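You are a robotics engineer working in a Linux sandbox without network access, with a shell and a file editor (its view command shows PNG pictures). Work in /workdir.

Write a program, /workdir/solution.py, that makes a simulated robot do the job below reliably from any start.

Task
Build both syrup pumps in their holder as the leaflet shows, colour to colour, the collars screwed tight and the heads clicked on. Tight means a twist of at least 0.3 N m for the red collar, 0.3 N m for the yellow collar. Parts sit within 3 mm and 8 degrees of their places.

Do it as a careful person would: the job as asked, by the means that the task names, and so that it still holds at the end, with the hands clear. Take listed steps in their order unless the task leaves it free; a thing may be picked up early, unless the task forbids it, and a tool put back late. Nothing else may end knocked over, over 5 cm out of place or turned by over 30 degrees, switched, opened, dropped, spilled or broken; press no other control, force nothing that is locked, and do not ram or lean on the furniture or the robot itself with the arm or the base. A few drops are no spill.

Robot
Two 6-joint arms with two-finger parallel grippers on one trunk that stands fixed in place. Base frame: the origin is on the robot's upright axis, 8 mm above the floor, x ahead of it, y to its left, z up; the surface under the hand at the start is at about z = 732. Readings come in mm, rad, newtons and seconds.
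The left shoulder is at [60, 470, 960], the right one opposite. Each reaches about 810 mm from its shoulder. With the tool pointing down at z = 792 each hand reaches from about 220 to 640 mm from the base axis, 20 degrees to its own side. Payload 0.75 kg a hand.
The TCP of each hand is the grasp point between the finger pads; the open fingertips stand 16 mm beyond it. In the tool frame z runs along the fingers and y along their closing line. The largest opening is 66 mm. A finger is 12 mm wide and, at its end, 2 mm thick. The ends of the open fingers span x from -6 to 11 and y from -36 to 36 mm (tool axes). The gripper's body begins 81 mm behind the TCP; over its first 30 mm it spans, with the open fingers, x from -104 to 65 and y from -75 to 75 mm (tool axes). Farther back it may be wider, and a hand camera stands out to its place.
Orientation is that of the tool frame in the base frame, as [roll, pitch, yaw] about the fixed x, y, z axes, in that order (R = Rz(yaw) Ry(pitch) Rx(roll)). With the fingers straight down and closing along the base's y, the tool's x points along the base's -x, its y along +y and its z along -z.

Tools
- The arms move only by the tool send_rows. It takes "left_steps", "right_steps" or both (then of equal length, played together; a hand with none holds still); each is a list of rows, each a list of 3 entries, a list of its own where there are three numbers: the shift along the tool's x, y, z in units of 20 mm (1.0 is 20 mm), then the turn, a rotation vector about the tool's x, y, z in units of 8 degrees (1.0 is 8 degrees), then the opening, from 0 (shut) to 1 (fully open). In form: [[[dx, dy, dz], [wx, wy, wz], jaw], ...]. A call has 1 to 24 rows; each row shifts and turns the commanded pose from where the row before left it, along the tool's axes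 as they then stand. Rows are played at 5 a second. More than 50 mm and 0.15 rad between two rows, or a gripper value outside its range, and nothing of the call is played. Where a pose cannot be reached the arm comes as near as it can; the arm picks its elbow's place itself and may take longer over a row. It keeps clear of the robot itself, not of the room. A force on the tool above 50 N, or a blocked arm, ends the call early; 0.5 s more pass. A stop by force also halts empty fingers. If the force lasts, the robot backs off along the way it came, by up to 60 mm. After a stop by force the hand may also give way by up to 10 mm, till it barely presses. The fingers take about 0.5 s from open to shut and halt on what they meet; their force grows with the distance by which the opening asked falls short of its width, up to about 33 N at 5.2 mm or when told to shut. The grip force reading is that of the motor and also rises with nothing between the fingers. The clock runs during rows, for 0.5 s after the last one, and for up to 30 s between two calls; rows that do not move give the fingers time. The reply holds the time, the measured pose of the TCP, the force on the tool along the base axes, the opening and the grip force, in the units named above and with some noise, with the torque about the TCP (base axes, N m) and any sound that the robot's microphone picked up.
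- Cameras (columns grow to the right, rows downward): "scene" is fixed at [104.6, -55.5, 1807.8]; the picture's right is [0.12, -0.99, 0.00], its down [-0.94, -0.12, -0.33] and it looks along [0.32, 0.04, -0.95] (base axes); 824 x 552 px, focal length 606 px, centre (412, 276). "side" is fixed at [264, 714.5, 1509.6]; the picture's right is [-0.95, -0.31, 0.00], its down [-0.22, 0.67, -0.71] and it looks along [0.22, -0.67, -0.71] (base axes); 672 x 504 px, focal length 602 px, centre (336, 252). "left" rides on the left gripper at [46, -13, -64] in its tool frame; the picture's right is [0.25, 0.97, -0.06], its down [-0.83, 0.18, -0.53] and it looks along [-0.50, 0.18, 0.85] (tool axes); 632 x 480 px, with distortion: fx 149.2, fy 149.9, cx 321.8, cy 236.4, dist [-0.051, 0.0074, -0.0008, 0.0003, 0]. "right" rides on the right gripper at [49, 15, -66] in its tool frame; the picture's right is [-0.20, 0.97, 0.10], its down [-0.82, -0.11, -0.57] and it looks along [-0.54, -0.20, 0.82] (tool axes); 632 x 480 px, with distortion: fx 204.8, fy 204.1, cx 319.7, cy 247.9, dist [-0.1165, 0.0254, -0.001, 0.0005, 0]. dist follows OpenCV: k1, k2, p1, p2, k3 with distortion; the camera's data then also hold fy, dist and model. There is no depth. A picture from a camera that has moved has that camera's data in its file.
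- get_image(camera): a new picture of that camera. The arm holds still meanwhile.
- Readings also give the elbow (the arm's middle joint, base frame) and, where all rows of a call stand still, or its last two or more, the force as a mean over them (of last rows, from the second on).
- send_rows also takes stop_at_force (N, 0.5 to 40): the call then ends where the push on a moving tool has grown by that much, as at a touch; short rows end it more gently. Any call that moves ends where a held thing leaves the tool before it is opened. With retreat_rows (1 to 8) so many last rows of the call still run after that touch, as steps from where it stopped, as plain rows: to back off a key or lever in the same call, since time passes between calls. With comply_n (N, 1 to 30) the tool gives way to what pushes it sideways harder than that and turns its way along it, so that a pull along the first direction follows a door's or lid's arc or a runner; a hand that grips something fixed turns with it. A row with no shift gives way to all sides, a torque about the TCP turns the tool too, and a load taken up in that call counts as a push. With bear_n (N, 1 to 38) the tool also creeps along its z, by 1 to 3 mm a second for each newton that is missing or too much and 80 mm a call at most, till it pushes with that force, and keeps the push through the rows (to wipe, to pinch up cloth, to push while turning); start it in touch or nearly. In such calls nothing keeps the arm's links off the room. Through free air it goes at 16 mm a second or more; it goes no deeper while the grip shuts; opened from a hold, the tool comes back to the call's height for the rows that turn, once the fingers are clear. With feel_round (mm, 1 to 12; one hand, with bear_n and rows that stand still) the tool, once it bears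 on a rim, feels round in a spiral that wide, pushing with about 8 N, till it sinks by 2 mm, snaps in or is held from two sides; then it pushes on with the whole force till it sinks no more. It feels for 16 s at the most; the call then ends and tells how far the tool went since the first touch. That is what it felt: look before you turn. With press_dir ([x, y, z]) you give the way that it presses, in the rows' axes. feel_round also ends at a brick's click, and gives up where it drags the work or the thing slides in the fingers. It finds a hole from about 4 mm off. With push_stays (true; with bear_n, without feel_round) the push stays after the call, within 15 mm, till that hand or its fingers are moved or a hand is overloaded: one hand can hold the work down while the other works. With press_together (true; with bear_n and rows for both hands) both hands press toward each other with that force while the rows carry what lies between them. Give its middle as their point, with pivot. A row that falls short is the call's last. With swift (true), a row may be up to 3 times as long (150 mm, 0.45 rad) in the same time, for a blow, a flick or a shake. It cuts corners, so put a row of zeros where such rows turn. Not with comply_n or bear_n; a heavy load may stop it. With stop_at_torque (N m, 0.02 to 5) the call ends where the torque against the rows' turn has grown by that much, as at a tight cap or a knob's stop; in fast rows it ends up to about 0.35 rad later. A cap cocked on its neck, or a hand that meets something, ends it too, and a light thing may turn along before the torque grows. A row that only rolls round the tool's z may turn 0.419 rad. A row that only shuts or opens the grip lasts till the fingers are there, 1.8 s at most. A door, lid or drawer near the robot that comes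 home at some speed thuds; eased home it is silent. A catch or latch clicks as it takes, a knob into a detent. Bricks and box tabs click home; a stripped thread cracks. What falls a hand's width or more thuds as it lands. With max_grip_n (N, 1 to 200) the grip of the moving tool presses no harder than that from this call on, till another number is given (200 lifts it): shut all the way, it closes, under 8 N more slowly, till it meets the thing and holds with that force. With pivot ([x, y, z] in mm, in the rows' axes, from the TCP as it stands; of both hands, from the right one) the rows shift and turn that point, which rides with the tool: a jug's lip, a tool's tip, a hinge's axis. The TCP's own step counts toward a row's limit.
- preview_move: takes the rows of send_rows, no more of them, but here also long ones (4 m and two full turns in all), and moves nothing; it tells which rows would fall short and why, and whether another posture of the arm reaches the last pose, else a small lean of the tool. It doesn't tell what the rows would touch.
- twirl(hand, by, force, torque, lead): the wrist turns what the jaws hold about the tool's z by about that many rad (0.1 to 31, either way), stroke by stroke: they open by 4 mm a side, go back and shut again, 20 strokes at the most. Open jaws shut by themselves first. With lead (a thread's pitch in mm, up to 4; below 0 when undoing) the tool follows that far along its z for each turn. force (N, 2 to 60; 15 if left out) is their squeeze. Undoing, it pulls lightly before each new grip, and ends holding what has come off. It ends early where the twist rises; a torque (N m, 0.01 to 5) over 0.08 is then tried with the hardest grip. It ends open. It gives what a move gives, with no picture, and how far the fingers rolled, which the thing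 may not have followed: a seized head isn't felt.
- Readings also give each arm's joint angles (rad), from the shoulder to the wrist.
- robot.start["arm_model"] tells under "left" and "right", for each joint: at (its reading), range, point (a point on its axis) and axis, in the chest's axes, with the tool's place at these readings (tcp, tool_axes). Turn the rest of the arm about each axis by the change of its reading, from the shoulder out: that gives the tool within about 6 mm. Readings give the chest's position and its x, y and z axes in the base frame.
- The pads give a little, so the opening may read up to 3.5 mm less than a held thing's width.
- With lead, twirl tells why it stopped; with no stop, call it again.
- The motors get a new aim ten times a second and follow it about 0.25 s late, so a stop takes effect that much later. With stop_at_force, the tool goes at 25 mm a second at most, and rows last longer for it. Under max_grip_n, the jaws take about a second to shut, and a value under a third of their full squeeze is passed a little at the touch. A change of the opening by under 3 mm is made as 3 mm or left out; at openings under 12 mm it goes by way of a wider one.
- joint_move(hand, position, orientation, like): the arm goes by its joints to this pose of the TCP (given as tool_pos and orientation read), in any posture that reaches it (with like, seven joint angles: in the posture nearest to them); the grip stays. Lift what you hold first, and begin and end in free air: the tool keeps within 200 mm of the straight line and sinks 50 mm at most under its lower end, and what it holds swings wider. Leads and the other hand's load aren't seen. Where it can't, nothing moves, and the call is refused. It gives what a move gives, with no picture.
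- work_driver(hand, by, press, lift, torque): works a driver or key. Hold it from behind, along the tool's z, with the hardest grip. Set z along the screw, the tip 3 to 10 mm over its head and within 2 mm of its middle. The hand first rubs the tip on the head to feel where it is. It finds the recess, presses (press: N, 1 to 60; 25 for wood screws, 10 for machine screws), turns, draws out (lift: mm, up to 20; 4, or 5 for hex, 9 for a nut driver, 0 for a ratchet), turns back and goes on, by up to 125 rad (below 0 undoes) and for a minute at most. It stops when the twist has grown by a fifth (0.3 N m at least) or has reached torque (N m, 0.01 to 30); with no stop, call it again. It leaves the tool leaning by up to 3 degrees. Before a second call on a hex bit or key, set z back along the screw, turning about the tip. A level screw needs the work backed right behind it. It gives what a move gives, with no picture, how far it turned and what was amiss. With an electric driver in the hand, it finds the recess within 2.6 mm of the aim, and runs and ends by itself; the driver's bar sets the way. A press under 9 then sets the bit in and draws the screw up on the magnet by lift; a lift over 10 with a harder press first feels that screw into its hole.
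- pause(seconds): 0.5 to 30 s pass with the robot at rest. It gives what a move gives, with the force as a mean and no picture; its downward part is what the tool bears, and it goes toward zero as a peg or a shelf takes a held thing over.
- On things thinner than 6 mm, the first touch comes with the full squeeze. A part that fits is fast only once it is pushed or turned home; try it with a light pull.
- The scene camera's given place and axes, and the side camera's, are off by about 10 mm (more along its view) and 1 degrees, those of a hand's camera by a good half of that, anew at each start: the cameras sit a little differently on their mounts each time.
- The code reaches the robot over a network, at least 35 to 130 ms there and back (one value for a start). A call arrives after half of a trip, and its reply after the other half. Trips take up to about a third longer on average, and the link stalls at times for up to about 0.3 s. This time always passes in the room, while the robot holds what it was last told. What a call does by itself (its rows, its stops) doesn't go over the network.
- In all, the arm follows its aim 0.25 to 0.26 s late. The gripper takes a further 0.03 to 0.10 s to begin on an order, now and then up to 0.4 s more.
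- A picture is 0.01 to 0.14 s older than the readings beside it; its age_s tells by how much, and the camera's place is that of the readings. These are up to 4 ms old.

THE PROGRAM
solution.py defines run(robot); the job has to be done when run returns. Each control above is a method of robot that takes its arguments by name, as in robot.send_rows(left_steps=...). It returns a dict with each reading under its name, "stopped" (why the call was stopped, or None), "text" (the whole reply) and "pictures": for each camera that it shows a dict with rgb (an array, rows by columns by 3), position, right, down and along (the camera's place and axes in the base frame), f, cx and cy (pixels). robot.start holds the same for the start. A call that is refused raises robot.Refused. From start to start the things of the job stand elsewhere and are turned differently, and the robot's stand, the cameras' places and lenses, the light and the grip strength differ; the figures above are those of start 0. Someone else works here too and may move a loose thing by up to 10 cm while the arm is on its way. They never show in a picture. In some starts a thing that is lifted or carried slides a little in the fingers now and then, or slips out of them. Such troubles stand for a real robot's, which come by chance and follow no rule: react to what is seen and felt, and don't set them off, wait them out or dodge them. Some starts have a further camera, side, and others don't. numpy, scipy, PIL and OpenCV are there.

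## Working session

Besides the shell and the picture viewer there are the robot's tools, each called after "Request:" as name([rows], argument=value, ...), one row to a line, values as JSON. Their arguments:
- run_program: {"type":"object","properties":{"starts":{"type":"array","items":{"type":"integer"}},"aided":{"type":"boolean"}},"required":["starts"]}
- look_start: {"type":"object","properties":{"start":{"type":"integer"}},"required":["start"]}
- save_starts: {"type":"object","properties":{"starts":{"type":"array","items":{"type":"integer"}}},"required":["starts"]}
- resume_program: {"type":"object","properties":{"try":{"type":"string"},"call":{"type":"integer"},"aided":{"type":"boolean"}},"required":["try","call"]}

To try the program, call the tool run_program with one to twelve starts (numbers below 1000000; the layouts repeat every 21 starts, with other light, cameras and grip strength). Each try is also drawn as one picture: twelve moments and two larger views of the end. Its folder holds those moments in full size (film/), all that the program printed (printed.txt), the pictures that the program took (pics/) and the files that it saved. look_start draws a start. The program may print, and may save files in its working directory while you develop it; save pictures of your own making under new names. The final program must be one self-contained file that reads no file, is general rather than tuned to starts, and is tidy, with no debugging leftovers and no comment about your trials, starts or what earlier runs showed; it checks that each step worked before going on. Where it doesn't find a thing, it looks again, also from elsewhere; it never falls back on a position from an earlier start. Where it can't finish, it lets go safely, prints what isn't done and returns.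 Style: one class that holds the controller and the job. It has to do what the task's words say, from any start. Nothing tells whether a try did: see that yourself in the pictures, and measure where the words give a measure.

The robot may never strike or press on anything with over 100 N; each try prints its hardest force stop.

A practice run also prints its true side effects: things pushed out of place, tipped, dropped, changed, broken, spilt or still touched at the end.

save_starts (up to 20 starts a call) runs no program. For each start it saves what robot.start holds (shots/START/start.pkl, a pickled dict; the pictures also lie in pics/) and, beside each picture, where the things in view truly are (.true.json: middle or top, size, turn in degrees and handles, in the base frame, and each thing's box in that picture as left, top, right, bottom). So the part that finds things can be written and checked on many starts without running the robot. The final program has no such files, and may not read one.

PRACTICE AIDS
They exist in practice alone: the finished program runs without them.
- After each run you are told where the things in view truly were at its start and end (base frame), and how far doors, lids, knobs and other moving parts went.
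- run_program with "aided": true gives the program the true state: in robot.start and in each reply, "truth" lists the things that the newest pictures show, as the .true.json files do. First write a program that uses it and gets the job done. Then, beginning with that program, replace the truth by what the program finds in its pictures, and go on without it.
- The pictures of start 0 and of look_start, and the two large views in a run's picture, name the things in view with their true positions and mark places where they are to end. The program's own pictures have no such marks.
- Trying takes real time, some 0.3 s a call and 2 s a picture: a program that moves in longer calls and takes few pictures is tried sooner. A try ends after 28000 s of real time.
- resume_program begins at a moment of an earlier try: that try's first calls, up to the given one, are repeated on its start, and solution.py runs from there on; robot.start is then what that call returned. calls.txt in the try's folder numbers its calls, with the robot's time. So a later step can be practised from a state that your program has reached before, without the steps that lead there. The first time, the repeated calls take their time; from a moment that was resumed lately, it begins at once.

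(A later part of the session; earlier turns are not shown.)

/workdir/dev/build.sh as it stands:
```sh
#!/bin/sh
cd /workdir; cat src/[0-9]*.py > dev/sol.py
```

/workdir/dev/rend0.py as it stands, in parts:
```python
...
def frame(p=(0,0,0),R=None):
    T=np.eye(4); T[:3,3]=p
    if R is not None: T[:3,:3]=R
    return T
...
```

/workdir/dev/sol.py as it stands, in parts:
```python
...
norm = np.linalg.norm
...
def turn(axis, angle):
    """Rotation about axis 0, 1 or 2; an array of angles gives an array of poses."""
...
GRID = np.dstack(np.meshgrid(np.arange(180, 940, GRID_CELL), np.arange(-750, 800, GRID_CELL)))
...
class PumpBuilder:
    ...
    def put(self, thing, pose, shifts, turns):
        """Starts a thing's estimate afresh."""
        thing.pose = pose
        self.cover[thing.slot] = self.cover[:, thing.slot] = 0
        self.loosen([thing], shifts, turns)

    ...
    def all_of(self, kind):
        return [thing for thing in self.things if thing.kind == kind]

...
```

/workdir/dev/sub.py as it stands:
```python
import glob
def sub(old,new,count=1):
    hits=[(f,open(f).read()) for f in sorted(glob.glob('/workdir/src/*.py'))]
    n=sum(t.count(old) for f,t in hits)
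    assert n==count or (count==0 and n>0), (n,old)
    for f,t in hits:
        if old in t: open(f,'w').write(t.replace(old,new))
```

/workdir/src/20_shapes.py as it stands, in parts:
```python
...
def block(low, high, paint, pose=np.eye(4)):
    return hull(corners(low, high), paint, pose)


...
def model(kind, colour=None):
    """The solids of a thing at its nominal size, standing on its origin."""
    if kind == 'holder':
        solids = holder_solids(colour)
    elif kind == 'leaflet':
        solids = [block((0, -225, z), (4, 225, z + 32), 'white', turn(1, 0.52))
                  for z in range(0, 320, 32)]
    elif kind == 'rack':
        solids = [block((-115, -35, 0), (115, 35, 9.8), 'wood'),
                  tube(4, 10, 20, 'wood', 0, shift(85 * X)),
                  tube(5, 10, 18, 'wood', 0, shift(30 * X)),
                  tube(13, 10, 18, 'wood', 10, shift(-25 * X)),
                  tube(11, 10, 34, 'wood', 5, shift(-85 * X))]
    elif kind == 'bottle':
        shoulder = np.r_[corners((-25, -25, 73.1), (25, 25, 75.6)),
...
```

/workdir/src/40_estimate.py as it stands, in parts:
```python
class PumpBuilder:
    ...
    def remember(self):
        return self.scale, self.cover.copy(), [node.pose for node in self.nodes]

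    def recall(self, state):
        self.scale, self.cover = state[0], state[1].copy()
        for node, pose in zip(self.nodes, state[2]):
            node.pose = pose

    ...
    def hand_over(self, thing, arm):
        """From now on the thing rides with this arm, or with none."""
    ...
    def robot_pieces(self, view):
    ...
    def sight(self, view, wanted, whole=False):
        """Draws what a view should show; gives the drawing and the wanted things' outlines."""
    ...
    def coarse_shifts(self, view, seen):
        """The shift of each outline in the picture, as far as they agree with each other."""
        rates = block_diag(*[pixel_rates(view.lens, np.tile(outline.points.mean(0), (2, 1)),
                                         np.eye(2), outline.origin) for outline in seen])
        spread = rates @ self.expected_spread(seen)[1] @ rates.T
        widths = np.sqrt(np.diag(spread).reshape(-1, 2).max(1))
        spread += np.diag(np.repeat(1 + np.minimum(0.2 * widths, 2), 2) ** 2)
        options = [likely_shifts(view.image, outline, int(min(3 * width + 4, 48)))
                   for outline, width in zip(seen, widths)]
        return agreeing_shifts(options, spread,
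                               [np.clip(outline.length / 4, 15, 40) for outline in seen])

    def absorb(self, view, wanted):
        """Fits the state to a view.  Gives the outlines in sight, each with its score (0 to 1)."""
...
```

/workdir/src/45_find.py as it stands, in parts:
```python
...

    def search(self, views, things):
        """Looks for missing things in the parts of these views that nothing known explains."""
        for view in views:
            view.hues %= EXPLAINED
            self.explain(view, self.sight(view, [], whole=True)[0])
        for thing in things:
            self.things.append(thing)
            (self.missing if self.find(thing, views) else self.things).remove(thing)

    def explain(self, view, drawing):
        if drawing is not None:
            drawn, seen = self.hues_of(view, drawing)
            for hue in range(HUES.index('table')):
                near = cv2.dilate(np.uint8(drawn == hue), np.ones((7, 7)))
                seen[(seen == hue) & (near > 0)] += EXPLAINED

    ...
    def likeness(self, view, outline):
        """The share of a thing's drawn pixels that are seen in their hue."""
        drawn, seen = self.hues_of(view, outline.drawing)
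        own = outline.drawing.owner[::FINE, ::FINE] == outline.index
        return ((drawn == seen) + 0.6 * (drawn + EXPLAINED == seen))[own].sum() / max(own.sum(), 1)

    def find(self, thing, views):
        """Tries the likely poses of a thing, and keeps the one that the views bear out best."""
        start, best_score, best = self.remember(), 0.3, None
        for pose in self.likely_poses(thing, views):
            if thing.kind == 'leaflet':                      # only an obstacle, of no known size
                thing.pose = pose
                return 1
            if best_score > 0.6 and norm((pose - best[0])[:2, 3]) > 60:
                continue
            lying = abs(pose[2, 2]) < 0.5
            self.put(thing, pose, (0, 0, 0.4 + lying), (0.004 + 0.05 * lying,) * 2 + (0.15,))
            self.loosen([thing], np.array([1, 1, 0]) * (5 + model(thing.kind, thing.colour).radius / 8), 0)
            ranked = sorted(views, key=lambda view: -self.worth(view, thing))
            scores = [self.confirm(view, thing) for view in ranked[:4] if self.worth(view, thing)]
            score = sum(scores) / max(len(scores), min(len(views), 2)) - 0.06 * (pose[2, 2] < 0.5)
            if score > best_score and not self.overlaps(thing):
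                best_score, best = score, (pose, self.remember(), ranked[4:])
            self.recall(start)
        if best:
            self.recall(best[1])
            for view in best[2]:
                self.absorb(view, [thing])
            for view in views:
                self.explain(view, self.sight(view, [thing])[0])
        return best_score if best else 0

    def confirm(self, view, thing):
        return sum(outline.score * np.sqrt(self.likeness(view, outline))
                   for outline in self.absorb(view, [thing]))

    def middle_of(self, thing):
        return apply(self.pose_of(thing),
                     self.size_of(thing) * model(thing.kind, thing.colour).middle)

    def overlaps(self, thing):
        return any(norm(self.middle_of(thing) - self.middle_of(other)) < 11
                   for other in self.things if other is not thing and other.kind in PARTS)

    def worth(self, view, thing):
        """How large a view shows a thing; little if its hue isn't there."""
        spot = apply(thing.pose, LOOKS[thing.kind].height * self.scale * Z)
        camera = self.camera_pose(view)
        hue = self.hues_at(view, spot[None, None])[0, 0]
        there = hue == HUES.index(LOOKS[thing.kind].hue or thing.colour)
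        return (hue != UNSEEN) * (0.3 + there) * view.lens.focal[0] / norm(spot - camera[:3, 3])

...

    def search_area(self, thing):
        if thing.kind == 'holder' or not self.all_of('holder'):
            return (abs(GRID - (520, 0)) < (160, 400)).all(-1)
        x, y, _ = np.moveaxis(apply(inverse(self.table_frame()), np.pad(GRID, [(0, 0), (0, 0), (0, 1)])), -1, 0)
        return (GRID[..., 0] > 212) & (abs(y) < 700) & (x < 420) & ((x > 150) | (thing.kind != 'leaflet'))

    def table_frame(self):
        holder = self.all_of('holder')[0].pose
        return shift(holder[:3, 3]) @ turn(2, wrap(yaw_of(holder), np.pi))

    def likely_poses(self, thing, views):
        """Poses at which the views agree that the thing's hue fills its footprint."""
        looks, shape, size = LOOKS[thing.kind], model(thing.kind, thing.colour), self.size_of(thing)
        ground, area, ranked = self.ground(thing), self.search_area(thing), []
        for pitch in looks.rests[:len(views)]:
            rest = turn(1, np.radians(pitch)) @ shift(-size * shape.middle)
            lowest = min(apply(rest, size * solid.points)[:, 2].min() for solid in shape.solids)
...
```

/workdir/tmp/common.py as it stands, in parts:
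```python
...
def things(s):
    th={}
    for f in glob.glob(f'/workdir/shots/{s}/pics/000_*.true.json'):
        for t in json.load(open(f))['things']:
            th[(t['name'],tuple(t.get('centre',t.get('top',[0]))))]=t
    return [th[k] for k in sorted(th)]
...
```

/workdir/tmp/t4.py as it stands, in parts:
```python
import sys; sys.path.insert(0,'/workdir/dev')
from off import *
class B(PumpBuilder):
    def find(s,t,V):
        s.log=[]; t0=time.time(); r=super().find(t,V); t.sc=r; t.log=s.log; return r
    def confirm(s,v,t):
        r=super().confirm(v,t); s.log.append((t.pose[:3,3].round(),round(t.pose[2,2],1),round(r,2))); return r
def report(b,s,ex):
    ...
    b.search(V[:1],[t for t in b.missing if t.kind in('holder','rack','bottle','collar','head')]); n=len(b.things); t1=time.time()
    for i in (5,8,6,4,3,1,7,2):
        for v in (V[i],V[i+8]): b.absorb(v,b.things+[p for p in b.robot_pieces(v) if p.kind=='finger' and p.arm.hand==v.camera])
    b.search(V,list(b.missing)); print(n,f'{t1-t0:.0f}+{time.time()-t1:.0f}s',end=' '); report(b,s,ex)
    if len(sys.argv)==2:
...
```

View /workdir/tmp/a.png

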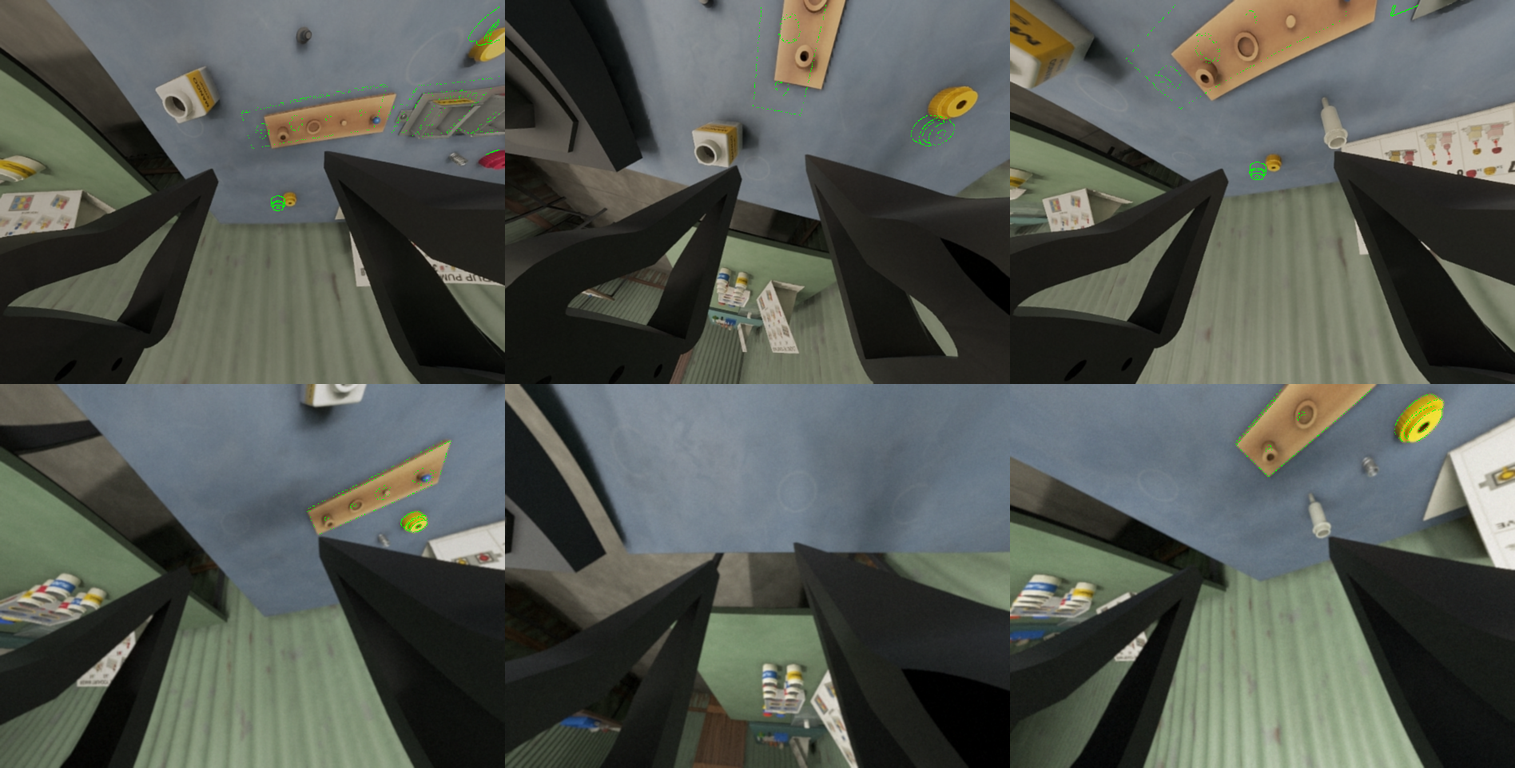

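```bash
cd /workdir && export OPENBLAS_NUM_THREADS=1 && python - <<'EOF'
import sys; sys.path.insert(0,'/workdir/dev')
from sub import sub
p='src/45_find.py'; t=open(p).read(); a=t.index('    def find('); b=t.index('    def middle_of(')
t=t[:a]+'''    def find(self, thing, views):
        """Tries the likely poses of a thing, and keeps the one that the views bear out best."""
        start, best_score, best = self.remember(), 0.27 if len(views) > 1 else 0.55, None
        reach = 5 + model(thing.kind, thing.colour).radius / 8
        for pose in self.likely_poses(thing, views):
            if thing.kind == 'leaflet':                      # only an obstacle, of no known size
                thing.pose = pose
                return 1
            if best_score > 0.6 and norm((pose - best[0])[:2, 3]) > 60:
                continue
            lean = 0.004 if abs(pose[2, 2]) > 0.5 else 0.05
            self.put(thing, pose, (reach, reach, 0.4 + 20 * lean), (lean, lean, 0.15))
            handicap = 0.06 * (pose[2, 2] < 0.5)
            score = self.confirm(thing, views, best_score + handicap) - handicap
            if score > best_score and not self.overlaps(thing):
                best_score, best = score, (pose, self.remember())
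            self.recall(start)
        if best is None:
            return 0
        self.recall(best[1])
        for view in views:
            self.explain(view, self.sight(view, [thing])[0])
        return best_score

    def confirm(self, thing, views, needed):
        """Fits a thing to the views, the best first, as long as its mean score can still do."""
        total = weight = 0
        for view in sorted(views, key=lambda view: -self.worth(view, thing)):
            for outline in self.absorb(view, [thing]):
                share = min(outline.length / 40, 1)
                total += share * outline.score * np.sqrt(self.likeness(view, outline))
                weight += share
            if total + 0.7 < needed * weight:
                break
        return total / max(weight, min(len(views), 2))

'''+t[b:]
a=t.index('    def search(')
t=t[:a]+'''    def calibrate(self, views):
        """Fits a hand's first views.  They can lock on wrongly, so each gets a turn to lead."""
        start, best_score, best = self.remember(), -1, None
        for lead in range(len(views)):
            self.recall(start)
            scores = [outline.score for view in views[lead:] + views[:lead]
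                      for outline in self.absorb(view, self.landmarks() + self.fingers(view))
                      if outline.thing.kind != 'finger']
            if sum(scores) / (len(scores) + 1) > best_score:
                best_score, best = sum(scores) / (len(scores) + 1), self.remember()
            if best_score > 0.62:
                break
        self.recall(best)

    def landmarks(self):
        return [thing for thing in self.things if thing.kind != 'leaflet']

    def fingers(self, view):
        return [piece for piece in self.robot_pieces(view)
                if piece.kind == 'finger' and piece.arm.hand == view.camera]

    def forget(self, thing):
        if thing.arm:
            self.hand_over(thing, None)
        thing.pump = None
        self.things.remove(thing)
        self.missing = sorted(self.missing + [thing], key=lambda one: one.slot.start)

'''+t[a:]
open(p,'w').write(t)
sub("int(min(3 * width + 4, 48))","int(min(3 * width + 4, 64))")
a=t.index('    def search_area('); t=open(p).read(); b=t.index('    def table_frame(')
t=t[:a]+'''    def search_area(self, thing):
        if thing.kind == 'holder' or not self.all_of('holder'):
            return (abs(GRID - (520, 0)) < (160, 400)).all(-1)

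        def within(frame, low, high):
            local = (GRID - frame[:2, 3]) @ frame[:2, :2]
            return ((local > low) & (local < high)).all(-1)

        if thing.kind == 'leaflet':
            return within(self.table_frame(), (150, -500), (420, 500))
        area = within(self.table_frame(), (-400, -700), (400, 700)) & (GRID[..., 0] > 212)
        for leaflet in self.all_of('leaflet'):
            area &= ~within(leaflet.pose, (25, -240), (400, 240))
        return area

'''+t[b:]
open(p,'w').write(t)
sub("""        solids = [block((0, -225, z), (4, 225, z + 32), 'white', turn(1, 0.52))
                  for z in range(0, 320, 32)]""","""        solids = [block((0, -222, z), (4, 222, z + 31), 'white', turn(1, 0.52))
                  for z in range(0, 310, 31)]""")
t=open('tmp/t4.py').read()
t=t.replace("""    def confirm(s,v,t):
        r=super().confirm(v,t);""","""    def confirm(s,t,v,n):
        r=super().confirm(t,v,n);""")
a=t.index("    for i in (5,8"); b=t.index("    b.search(V,list")
t=t[:a]+"""    for k in (0,8): b.calibrate([V[i+k] for i in (5,8,6,4,3,1,7,2)])
    for t in list(b.things): b.forget(t)
"""+t[b:]
open('tmp/t4.py','w').write(t)
EOF
sh dev/build.sh; (python tmp/t4.py 42 43 44 48 49 50 > tmp/o1.txt 2>&1 & python tmp/t4.py 45 46 47 51 53 54 > tmp/o2.txt 2>&1; wait); cat tmp/o1.txt tmp/o2.txt
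```

```text
6 2+30s 42 off [ 5. -0. -2.] sc 0.998 hold0.55 rack0.69 rack0.68 [10.  0. -1.] bott0.63 bott0.65 coll0.86 coll0.73 head0.83 head0.87 barr0.68 plun0.76 plun0.84 ball0.84 ball0.79 spri0.39 spri0.37 MISSING barrel
8 2+25s 43 off [ 0. 16. -1.] sc 0.996 hold0.71 rack0.81 rack0.85 [10. 27.  1.] bott0.73 bott0.62 coll0.91 coll0.90 head0.77 head0.80 barr0.75 barr0.68 plun0.82 plun0.72 ball0.79 ball0.76 spri0.54 spri0.39 
9 2+27s 44 off [-3. -5. -1.] sc 0.999 hold0.75 rack0.81 rack0.76 [ 4. -5.  0.] bott0.81 bott0.64 coll0.73 coll0.75 head0.86 head0.87 barr0.85 barr0.53 plun0.84 plun0.71 ball0.79 ball0.74 spri0.38 spri0.37 
7 3+22s 48 off [-5.  6.  1.] sc 1.000 hold0.66 rack0.84 rack0.84 [ 4. -1. -1.] bott0.79 bott0.73 coll0.82 coll0.69 head0.78 head0.86 barr0.73 barr0.61L!151 plun0.86 plun0.70 ball0.75 ball0.77 spri0.46 MISSING spring
8 2+20s 49 off [ 3. 13.  2.] sc 0.998 hold0.78 rack0.83 rack0.82 [13. 16. -1.] bott0.82 bott0.72 coll0.84 coll0.58 head0.61 head0.65 barr0.89 barr0.72 plun0.80 plun0.82 ball0.72 ball0.62 spri0.49 spri0.50 
8 2+21s 50 off [6. 5. 2.] sc 0.995 hold0.71 rack0.82 rack0.54 [20.  4.  1.] bott0.79 bott0.63 coll0.89 coll0.82 head0.77 head0.82 barr0.67 barr0.75 plun0.87 plun0.80 ball0.79 ball0.76 spri0.56 spri0.50 
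6 2+25s 45 off [ -3. -12.   3.] sc 0.998 hold0.84 rack0.88 rack0.74 [  6. -17.  -2.] bott0.79 bott0.69 coll0.92 coll0.57 head0.85 head0.85 barr0.79 barr0.90 plun0.80 plun0.81 spri0.65 spri0.51 MISSING ball ball
8 2+23s 46 off [-5. -5. -1.] sc 0.998 hold0.79 rack0.79 rack0.79 [  4. -10.   0.] bott0.79 bott0.72 coll0.87 coll0.90 head0.86 head0.85 barr0.66 barr0.69 plun0.88 plun0.68 ball0.76 ball0.73 spri0.52 spri0.56L!144 
9 2+25s 47 off [ 3. -2. -0.] sc 1.001 hold0.73 rack0.82 rack0.72 leaf1.00 bott0.79 bott0.71 coll0.85 coll0.73 head0.90 head0.82 barr0.67 barr0.69 plun0.87 plun0.83 ball0.70 ball0.72 spri0.53 spri0.34 
8 2+24s 51 off [ 5. 11.  3.] sc 0.998 hold0.77 rack0.84 rack0.77 [10.  7.  1.] bott0.77 bott0.69 coll0.86 coll0.87 head0.92 head0.79 barr0.84 barr0.66 plun0.70 plun0.85 ball0.81 ball0.76 spri0.63 spri0.47 
7 2+22s 53 off [3. 9. 0.] sc 1.001 hold0.62 rack0.82 rack0.81 [ 2. -3.  0.] bott0.77 bott0.65 coll0.89 coll0.80 head0.81 head0.87 barr0.71 barr0.68 plun0.88 plun0.84 ball0.81 ball0.79 spri0.50 spri0.43 
9 2+20s 54 off [ 8. -8. -1.] sc 0.999 hold0.64 rack0.87 rack0.82 [ 18. -12.   0.] bott0.76 bott0.70 coll0.78 coll0.89 head0.93 head0.89 barr0.68 barr0.73 plun0.89 plun0.84 ball0.73 ball0.74 spri0.73 spri0.47 
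```

```bash
cd /workdir && ls -la . src dev tmp | head -120 && wc -l src/* && cat dev/build.sh
```

```text
.:
total 44
drwxr-xr-x  9 agent agent 4096 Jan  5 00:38 .
drwxr-xr-x 22 root  root  4096 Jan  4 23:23 ..
drwxr-xr-x  3 agent agent 4096 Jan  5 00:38 dev
drwxr-xr-x  2 agent agent 4096 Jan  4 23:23 pics
drwxr-xr-x 32 agent agent 4096 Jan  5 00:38 runs
drwxr-xr-x 42 agent agent 4096 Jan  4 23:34 shots
-rw-r--r--  1 agent agent   67 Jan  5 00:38 solution.py
drwxr-xr-x  2 agent agent 4096 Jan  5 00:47 src
drwxr-xr-x  3 agent agent 4096 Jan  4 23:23 start0
drwxr-xr-x  3 agent agent 4096 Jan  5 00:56 tmp

dev:
total 144
drwxr-xr-x 3 agent agent  4096 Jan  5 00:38 .
drwxr-xr-x 9 agent agent  4096 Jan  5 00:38 ..
drwxr-xr-x 2 agent agent  4096 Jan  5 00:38 __pycache__
-rw-r--r-- 1 agent agent  2742 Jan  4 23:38 base0.py
-rwxr-xr-x 1 agent agent    54 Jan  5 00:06 build.sh
-rw-r--r-- 1 agent agent  5069 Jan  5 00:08 exp1.py
-rw-r--r-- 1 agent agent  2035 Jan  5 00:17 exp2.py
-rw-r--r-- 1 agent agent  1685 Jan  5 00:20 exp3.py
-rw-r--r-- 1 agent agent  1529 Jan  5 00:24 exp4.py
-rw-r--r-- 1 agent agent  1421 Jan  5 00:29 exp5.py
-rw-r--r-- 1 agent agent  2779 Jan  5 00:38 exp6.py
-rw-r--r-- 1 agent agent  3813 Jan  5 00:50 harness.py
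-rw-r--r-- 1 agent agent  2429 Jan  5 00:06 off.py
-rw-r--r-- 1 agent agent 13521 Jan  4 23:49 rend0.py
-rw-r--r-- 1 agent agent  1292 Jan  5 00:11 show.py
-rw-r--r-- 1 agent agent 65113 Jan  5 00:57 sol.py
-rw-r--r-- 1 agent agent   287 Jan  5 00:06 sub.py

src:
total 84
drwxr-xr-x 2 agent agent  4096 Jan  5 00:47 .
drwxr-xr-x 9 agent agent  4096 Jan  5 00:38 ..
-rw-r--r-- 1 agent agent  6801 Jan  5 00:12 10_geometry.py
-rw-r--r-- 1 agent agent  6050 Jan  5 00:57 20_shapes.py
-rw-r--r-- 1 agent agent 14373 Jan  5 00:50 30_vision.py
-rw-r--r-- 1 agent agent  2933 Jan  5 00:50 35_tables.py
-rw-r--r-- 1 agent agent 15416 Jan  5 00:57 40_estimate.py
-rw-r--r-- 1 agent agent  8806 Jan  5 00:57 45_find.py
-rw-r--r-- 1 agent agent 10734 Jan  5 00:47 50_motion.py

tmp:
total 86324
drwxr-xr-x 3 agent agent     4096 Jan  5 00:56 .
drwxr-xr-x 9 agent agent     4096 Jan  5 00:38 ..
-rw-r--r-- 1 agent agent     1733 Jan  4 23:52 D.pkl
drwxr-xr-x 2 agent agent     4096 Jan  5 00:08 __pycache__
-rw-r--r-- 1 agent agent  1374880 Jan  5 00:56 a.png
-rw-r--r-- 1 agent agent  1300150 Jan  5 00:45 b.png
-rw-r--r-- 1 agent agent     1334 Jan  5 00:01 collect.py
-rw-r--r-- 1 agent agent  4203983 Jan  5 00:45 cols.pkl
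-rw-r--r-- 1 agent agent      362 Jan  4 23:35 common.py
-rw-r--r-- 1 agent agent     2228 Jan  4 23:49 fit1.py
-rw-r--r-- 1 agent agent     3742 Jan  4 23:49 fit2.py
-rw-r--r-- 1 agent agent     4053 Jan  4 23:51 fit3.py
-rw-r--r-- 1 agent agent     2119 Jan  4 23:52 fit4.py
-rw-r--r-- 1 agent agent     1346 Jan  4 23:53 fit5.py
-rw-r--r-- 1 agent agent     2264 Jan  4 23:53 fit6.py
-rw-r--r-- 1 agent agent 68027331 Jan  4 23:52 fitb10.pkl
-rw-r--r-- 1 agent agent      326 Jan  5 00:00 fr.py
-rw-r--r-- 1 agent agent     1714 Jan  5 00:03 fr2.py
-rw-r--r-- 1 agent agent   996005 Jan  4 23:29 leaf0.png
-rw-r--r-- 1 agent agent      668 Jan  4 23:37 mont.py
-rw-r--r-- 1 agent agent     1248 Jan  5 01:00 o1.txt
-rw-r--r-- 1 agent agent     1244 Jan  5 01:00 o2.txt
-rw-r--r-- 1 agent agent  2290197 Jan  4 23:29 sc0.png
-rw-r--r-- 1 agent agent  2547947 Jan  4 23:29 sc12.png
-rw-r--r-- 1 agent agent  2473091 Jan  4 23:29 sc16.png
-rw-r--r-- 1 agent agent  2463444 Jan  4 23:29 sc4.png
-rw-r--r-- 1 agent agent  2596695 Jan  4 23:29 sc8.png
-rw-r--r-- 1 agent agent      696 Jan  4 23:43 survey0.py
-rw-r--r-- 1 agent agent      842 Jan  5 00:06 t1.py
-rw-r--r-- 1 agent agent      657 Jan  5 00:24 t2.py
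-rw-r--r-- 1 agent agent     1579 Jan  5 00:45 t3.py
-rw-r--r-- 1 agent agent     2564 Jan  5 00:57 t4.py
-rw-r--r-- 1 agent agent      664 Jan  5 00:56 t5.py
-rw-r--r-- 1 agent agent     1065 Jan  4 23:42 v.py
  171 src/10_geometry.py
  126 src/20_shapes.py
  294 src/30_vision.py
   55 src/35_tables.py
  297 src/40_estimate.py
  170 src/45_find.py
  200 src/50_motion.py
 1313 total
#!/bin/sh
cd /workdir; cat src/[0-9]*.py > dev/sol.py
```

```bash
cd /workdir && cat src/00* src/10* src/20*
```

```text
"""Builds two syrup pumps in their holder.

The parts are found by drawing models of them into the pictures.  One Kalman filter holds the
parts' poses together with the errors of the arms and cameras, so every picture also calibrates
the robot.  Poses are 4x4 matrices in mm, in the base's axes with z = 0 on the table top.
"""
import itertools
from functools import lru_cache
from types import SimpleNamespace as Record

import cv2
import numpy as np
from scipy.linalg import block_diag
from scipy.spatial import ConvexHull, cKDTree
from scipy.spatial.transform import Rotation

F32 = np.float32
X, Y, Z = np.eye(3)
norm = np.linalg.norm


# ---------------------------------------------------------------- poses

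def shift(*vector):
    pose = np.eye(4)
    pose[:3, 3] = np.ravel(vector)
    return pose


def turn(axis, angle):
    """Rotation about axis 0, 1 or 2; an array of angles gives an array of poses."""
    pose = np.tile(np.eye(4), np.shape(angle) + (1, 1))
    a, b = (axis + 1) % 3, (axis + 2) % 3
    pose[..., a, a] = pose[..., b, b] = np.cos(angle)
    pose[..., b, a] = np.sin(angle)
    pose[..., a, b] = -np.sin(angle)
    return pose


def twist(six):
    pose = shift(six[:3])
    pose[:3, :3] = cv2.Rodrigues(np.asarray(six[3:6], float))[0]
    return pose


def untwist(pose):
    return np.r_[pose[:3, 3], Rotation.from_matrix(pose[:3, :3]).as_rotvec()]


def inverse(pose):
    return np.linalg.inv(pose)


def apply(pose, points):
    points = np.asarray(points, float)
    if points.ndim == 1:
        return pose[..., :3, :3] @ points + pose[..., :3, 3]
    return points @ np.swapaxes(pose[..., :3, :3], -1, -2) + pose[..., None, :3, 3]


def adjoint(pose):
    """Carries a small twist from a frame into that frame's parent."""
    x, y, z = pose[:3, 3]
    out = np.zeros((6, 6))
    out[:3, :3] = out[3:, 3:] = pose[:3, :3]
    out[:3, 3:] = np.array([[0, -z, y], [z, 0, -x], [-y, x, 0]]) @ pose[:3, :3]
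    return out


def between(start, end, shares):
    """Poses along the straight way from start to end."""
    step = untwist(inverse(start) @ end)
    return np.array([start @ twist(step * share) for share in shares])


def yaw_of(pose):
    return np.arctan2(pose[1, 0] - pose[0, 1], pose[0, 0] + pose[1, 1])


def wrap(angle, period=2 * np.pi):
    return (angle + period / 2) % period - period / 2


def corners(low, high):
    return np.array(list(itertools.product(*zip(low, high))), float)


# ---------------------------------------------------------------- arm kinematics

SHOULDERS = {'left': (60, 470, 960), 'right': (60, -470, 960)}
UPPER_ARM, FOREARM, WRIST_TO_TCP = (59.55, 0, 300), 300, 199.7
DOWN = turn(1, np.pi)
FLANGE = shift(WRIST_TO_TCP, 0, 0) @ turn(1, np.pi / 2)
JOINTS = [(np.eye(4), 2), (np.eye(4), 1), (shift(UPPER_ARM) @ turn(1, -np.pi / 2), 1),
          (shift(FOREARM, 0, 0), 0), (np.eye(4), 1), (np.eye(4), 0)]
JOINT_LOW = np.array([-2.0, -1.2, 0.55, -2.8, 0.3, -2.8])    # short of stops and singularities
JOINT_HIGH = np.array([2.0, 1.12, 2.8, 2.8, 2.08, 2.8])
PAD = np.array([3.5, 0, 11])                                 # where the fingers hold, tool frame


def link_poses(joints):
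    """The six links and the tool, from the shoulder, for one posture or an array of them."""
    poses = [np.eye(4)]
    for k, (offset, axis) in enumerate(JOINTS):
        poses.append(poses[-1] @ offset @ turn(axis, joints[..., k]))
    return poses[1:] + [poses[-1] @ FLANGE]


def solve_joints(tool):
    """Elbow-up joint angles for tool poses given from the shoulder."""
    x, y, z = np.moveaxis(apply(tool, -WRIST_TO_TCP * Z), -1, 0)
    upper, lean = norm(UPPER_ARM), np.arctan2(UPPER_ARM[0], UPPER_ARM[2])
    span = np.clip(np.sqrt(x * x + y * y + z * z), 50, upper + FOREARM - 0.01)
    waist = np.arctan2(y, x)
    shoulder = (np.arctan2(np.hypot(x, y), z) - lean
                - np.arccos((upper ** 2 + span ** 2 - FOREARM ** 2) / (2 * upper * span)))
    elbow = lean + np.arccos((span ** 2 - upper ** 2 - FOREARM ** 2) / (2 * upper * FOREARM))
    rest = turn(1, np.pi / 2 - shoulder - elbow) @ turn(2, -waist) @ tool @ inverse(FLANGE)
    return np.stack([waist, shoulder, elbow, np.arctan2(rest[..., 1, 0], -rest[..., 2, 0]),
                     np.arccos(np.clip(rest[..., 0, 0], -1, 1)),
                     np.arctan2(rest[..., 0, 1], rest[..., 0, 2])], -1)


def jacobian(joints, point):
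    """Shift of a point of the tool and turn of the tool for each joint, in the base's axes."""
    poses = link_poses(joints)
    spot = apply(poses[-1], point)
    return np.array([np.r_[np.cross(pose[:3, axis], spot - pose[:3, 3]), pose[:3, axis]]
                     for pose, (_, axis) in zip(poses, JOINTS)]).T


def sharpened(joints, tool, lever):
    """Rounded joint readings improved by a tool pose whose turns count as at this lever."""
    now, weights = link_poses(joints)[-1], np.repeat((1, lever), 3)
    rates = weights[:, None] * jacobian(joints, np.zeros(3))
    error = weights * np.r_[(tool - now)[:3, 3], untwist(tool @ inverse(now))[3:]]
    return joints + np.linalg.solve(rates.T @ rates + 100 ** 2 * np.eye(6), rates.T @ error)


def joint_lag(joints, way):
    """How far each soft joint trails its command, by weight and by friction against its way."""
    poses = link_poses(joints)
    masses = [(1, 0.8, 0.7 * np.array(UPPER_ARM)), (2, 0.85, 180 * X), (5, 0.7, 90 * X + 8 * Z)]
    load = np.array([sum(np.cross(apply(poses[link], at) - poses[k][:3, 3], -0.00981 * kg * Z)
                         @ poses[k][:3, axis] for link, kg, at in masses if link >= k)
                     for k, (_, axis) in enumerate(JOINTS)])
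    friction = np.array([1.6, 3.4 + 1.4 * abs(load[1]), 7.5, 2.4, 4.0, 2.0])
    return (friction * way - load * [0, 2.95, 1.8, 15, 5, 0]) / 1000


def paced(path, step):
    """Resamples a joint path into rows of at most step mm that start and end gently."""
    path = np.array(path)
    tools = link_poses(path)[-1]
    lengths = np.maximum.reduce([norm(np.diff(tools[:, :3, 3], axis=0), axis=1),
                                 230 * norm(np.diff(tools[:, :3, :3], axis=0), axis=(1, 2)),
                                 200 * abs(np.diff(path, axis=0)).max(1)])
    along = np.r_[0, np.cumsum(lengths + 1e-6)]
    for count in itertools.count(1):
        rows = np.arange(count)
        steps = np.minimum(np.minimum(5 + 9 * rows, 1.5 + 3.5 * rows[::-1] ** 1.6), step)
        if steps.sum() >= along[-1]:
            marks = np.cumsum(steps) / steps.sum() * along[-1]
            return list(np.array([np.interp(marks, along, angles) for angles in path.T]).T)


def attitude(heading, tilt):
    """Tool pose about its pads: fingers down, leaning by tilt so that they point to heading."""
    return turn(2, heading) @ turn(1, -np.asarray(tilt)) @ DOWN @ shift(-PAD)


# ---------------------------------------------------------------- models of the things

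PAINT = {'white': (200, 200, 195), 'milk': (185, 188, 178), 'red': (190, 35, 60),
         'yellow': (205, 170, 20), 'black': (42, 42, 46), 'hole': (20, 20, 20),
         'steel': (160, 164, 168), 'blue': (45, 90, 185), 'wood': (165, 125, 80),
         'grey': (150, 154, 154), 'robot': (38, 38, 40)}
TABLE_PAINT = np.array([83., 95, 107])
COLOURS = ('red', 'yellow')


def hull(points, paint, pose=np.eye(4)):
    points = apply(pose, points)
    planes = np.unique(ConvexHull(points).equations.round(4) + 0.0, axis=0)
    return Record(form='hull', planes=planes.astype(F32), pose=np.eye(4), points=points,
                  paint=paint)


def block(low, high, paint, pose=np.eye(4)):
    return hull(corners(low, high), paint, pose)


def tube(radius, bottom, top, paint, bore=0, pose=np.eye(4)):
    rim = [(1.08 * radius * np.cos(a), 1.08 * radius * np.sin(a), z)
           for a in np.arange(8) * np.pi / 4 for z in (bottom, top)]
    return Record(form='tube', radius=radius, bore=bore, bottom=bottom, top=top, pose=pose,
                  points=apply(pose, rim), paint=paint)


def sphere(radius, paint):
    return Record(form='sphere', radius=radius, pose=shift(radius * Z), paint=paint,
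                  points=tube(radius, 0, 2 * radius, paint).points)


def holder_solids(left_colour):
    solids = [block((-39.6, -94.1, 0), (39.6, 94.1, 3.6), 'grey'),
              block((-11.7, -116, 0), (11.7, 116, 2), 'grey')]
    for colour in COLOURS:
        y = 50 if colour == left_colour else -50
        solids += [block((26, -29.4, 3.6), (29.4, 29.4, 35), 'grey',
                         shift(y * Y) @ turn(2, k * np.pi / 2)) for k in range(4)]
        solids.append(block((-29.7, y - 26.7, 8.2), (-29.4, y + 26.7, 28.9), colour))
    return solids


@lru_cache(None)
def model(kind, colour=None):
    """The solids of a thing at its nominal size, standing on its origin."""
    if kind == 'holder':
        solids = holder_solids(colour)
    elif kind == 'leaflet':
        solids = [block((0, -222, z), (4, 222, z + 31), 'white', turn(1, 0.52))
                  for z in range(0, 310, 31)]
    elif kind == 'rack':
        solids = [block((-115, -35, 0), (115, 35, 9.8), 'wood'),
                  tube(4, 10, 20, 'wood', 0, shift(85 * X)),
                  tube(5, 10, 18, 'wood', 0, shift(30 * X)),
                  tube(13, 10, 18, 'wood', 10, shift(-25 * X)),
                  tube(11, 10, 34, 'wood', 5, shift(-85 * X))]
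    elif kind == 'bottle':
        shoulder = np.r_[corners((-25, -25, 73.1), (25, 25, 75.6)),
                         corners((-14, -14, 78), (14, 14, 78.4))]
        solids = [block((-25, -25, 0), (25, 25, 34.4), 'white'),
                  block((-25, -25, 34.4), (25, 25, 73.1), colour), hull(shoulder, 'white'),
                  tube(15.9, 76, 94, 'white', 12.7), tube(12.7, 76, 78.6, 'hole')]
    elif kind == 'barrel':
        solids = [tube(3.9, 0, 35.3, 'milk'), tube(11.7, 35.3, 86.2, 'milk', 9.8),
                  tube(15.5, 86.2, 88.2, 'milk', 9.8), tube(12, 88.2, 98, 'milk', 9.8),
                  hull(np.r_[tube(3.7, 29, 30, 'milk').points,
                             tube(11, 35.5, 36, 'milk').points], 'milk')]
    elif kind == 'ball':
        solids = [sphere(6, 'blue')]
    elif kind == 'spring':
        solids = [tube(7.9, 0, 29.5, 'steel', 6.5)]
    elif kind == 'plunger':
        solids = [tube(8.4, 0, 12.4, 'black'), tube(4.9, 12.4, 42.3, 'black'),
                  tube(3.5, 42.3, 52, 'black')]
    elif kind == 'collar':
        solids = [tube(20.1, 0, 15, colour, 16.6), tube(20.1, 15, 17.3, colour, 12.8),
                  tube(15.5, 17.3, 28, colour, 12.8), tube(13, 25, 28, colour),
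                  tube(5.2, 24.9, 28.1, 'hole')]
    elif kind == 'head':
        spout = shift(15.6 * Z) @ turn(1, -np.pi / 2)
        solids = [tube(10.5, 0, 13, colour), tube(14, 13, 20, colour), tube(12.4, 20, 22, colour),
                  tube(3.5, 10, 32.5, colour, 0, spout),
                  tube(3.5, 0, 9, colour, 0, spout @ shift(31.5 * Z) @ turn(1, -0.62))]
    elif kind == 'finger':
        solids = [hull(np.r_[corners((-1.5, 0, 15.7), (8.5, 1.7, 15.8)),
                             corners((-25.1, 6.5, -50), (21.5, 31, -49.9))] * (1, colour, 1),
                       'robot')]
    elif kind == 'knuckle':
        solids = [hull(np.r_[corners((-18, 3, -28), (19, 24, -27.9)),
                             corners((-27, 4, -80), (31, 34, -42))] * (1, colour, 1), 'robot')]
    elif kind == 'palm':
        solids = [block((-38, -75, -111), (38, 75, -78), 'robot'),
                  block((-115, -27, -150), (-30, 27, -103), 'robot'),
                  block((-38, -38, -235), (38, 38, -111), 'robot')]
    elif kind == 'camera':
        solids = [block((-28, -16, -38), (21, 16, -4), 'robot')]
    elif kind == 'forearm':
        solids = [block((-40, -42, -42), (FOREARM, 42, 42), 'robot')]
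    else:
        raise ValueError(kind)
    points = np.vstack([solid.points for solid in solids])
    middle = (points.min(0) + points.max(0)) / 2
    return Record(solids=solids, middle=middle, radius=norm(points - middle, axis=1).max(),
                  box=corners(points.min(0), points.max(0)))


def chords(points, count):
    """Points along all straight lines between the given ones."""
    first, second = np.triu_indices(len(points), 1)
    share = np.linspace(0, 1, count)[:, None, None]
    return (points[first] * share + points[second] * (1 - share)).reshape(-1, 3)


@lru_cache(None)
def skin(kind, colour=None):
    """A thinned cloud of points over a model, its corners included."""
    shape = model(kind, colour)
    points = np.vstack([solid.points for solid in shape.solids]
                       + [chords(solid.points, 13) for solid in shape.solids])
    cell = np.clip(shape.radius / 4, 4, 30)
    keep = np.unique(np.round(points / cell), axis=0, return_index=True)[1]
    return points[np.union1d(keep, np.arange(len(shape.solids[0].points)))]

cat: 'src/00*': No such file or directory
```

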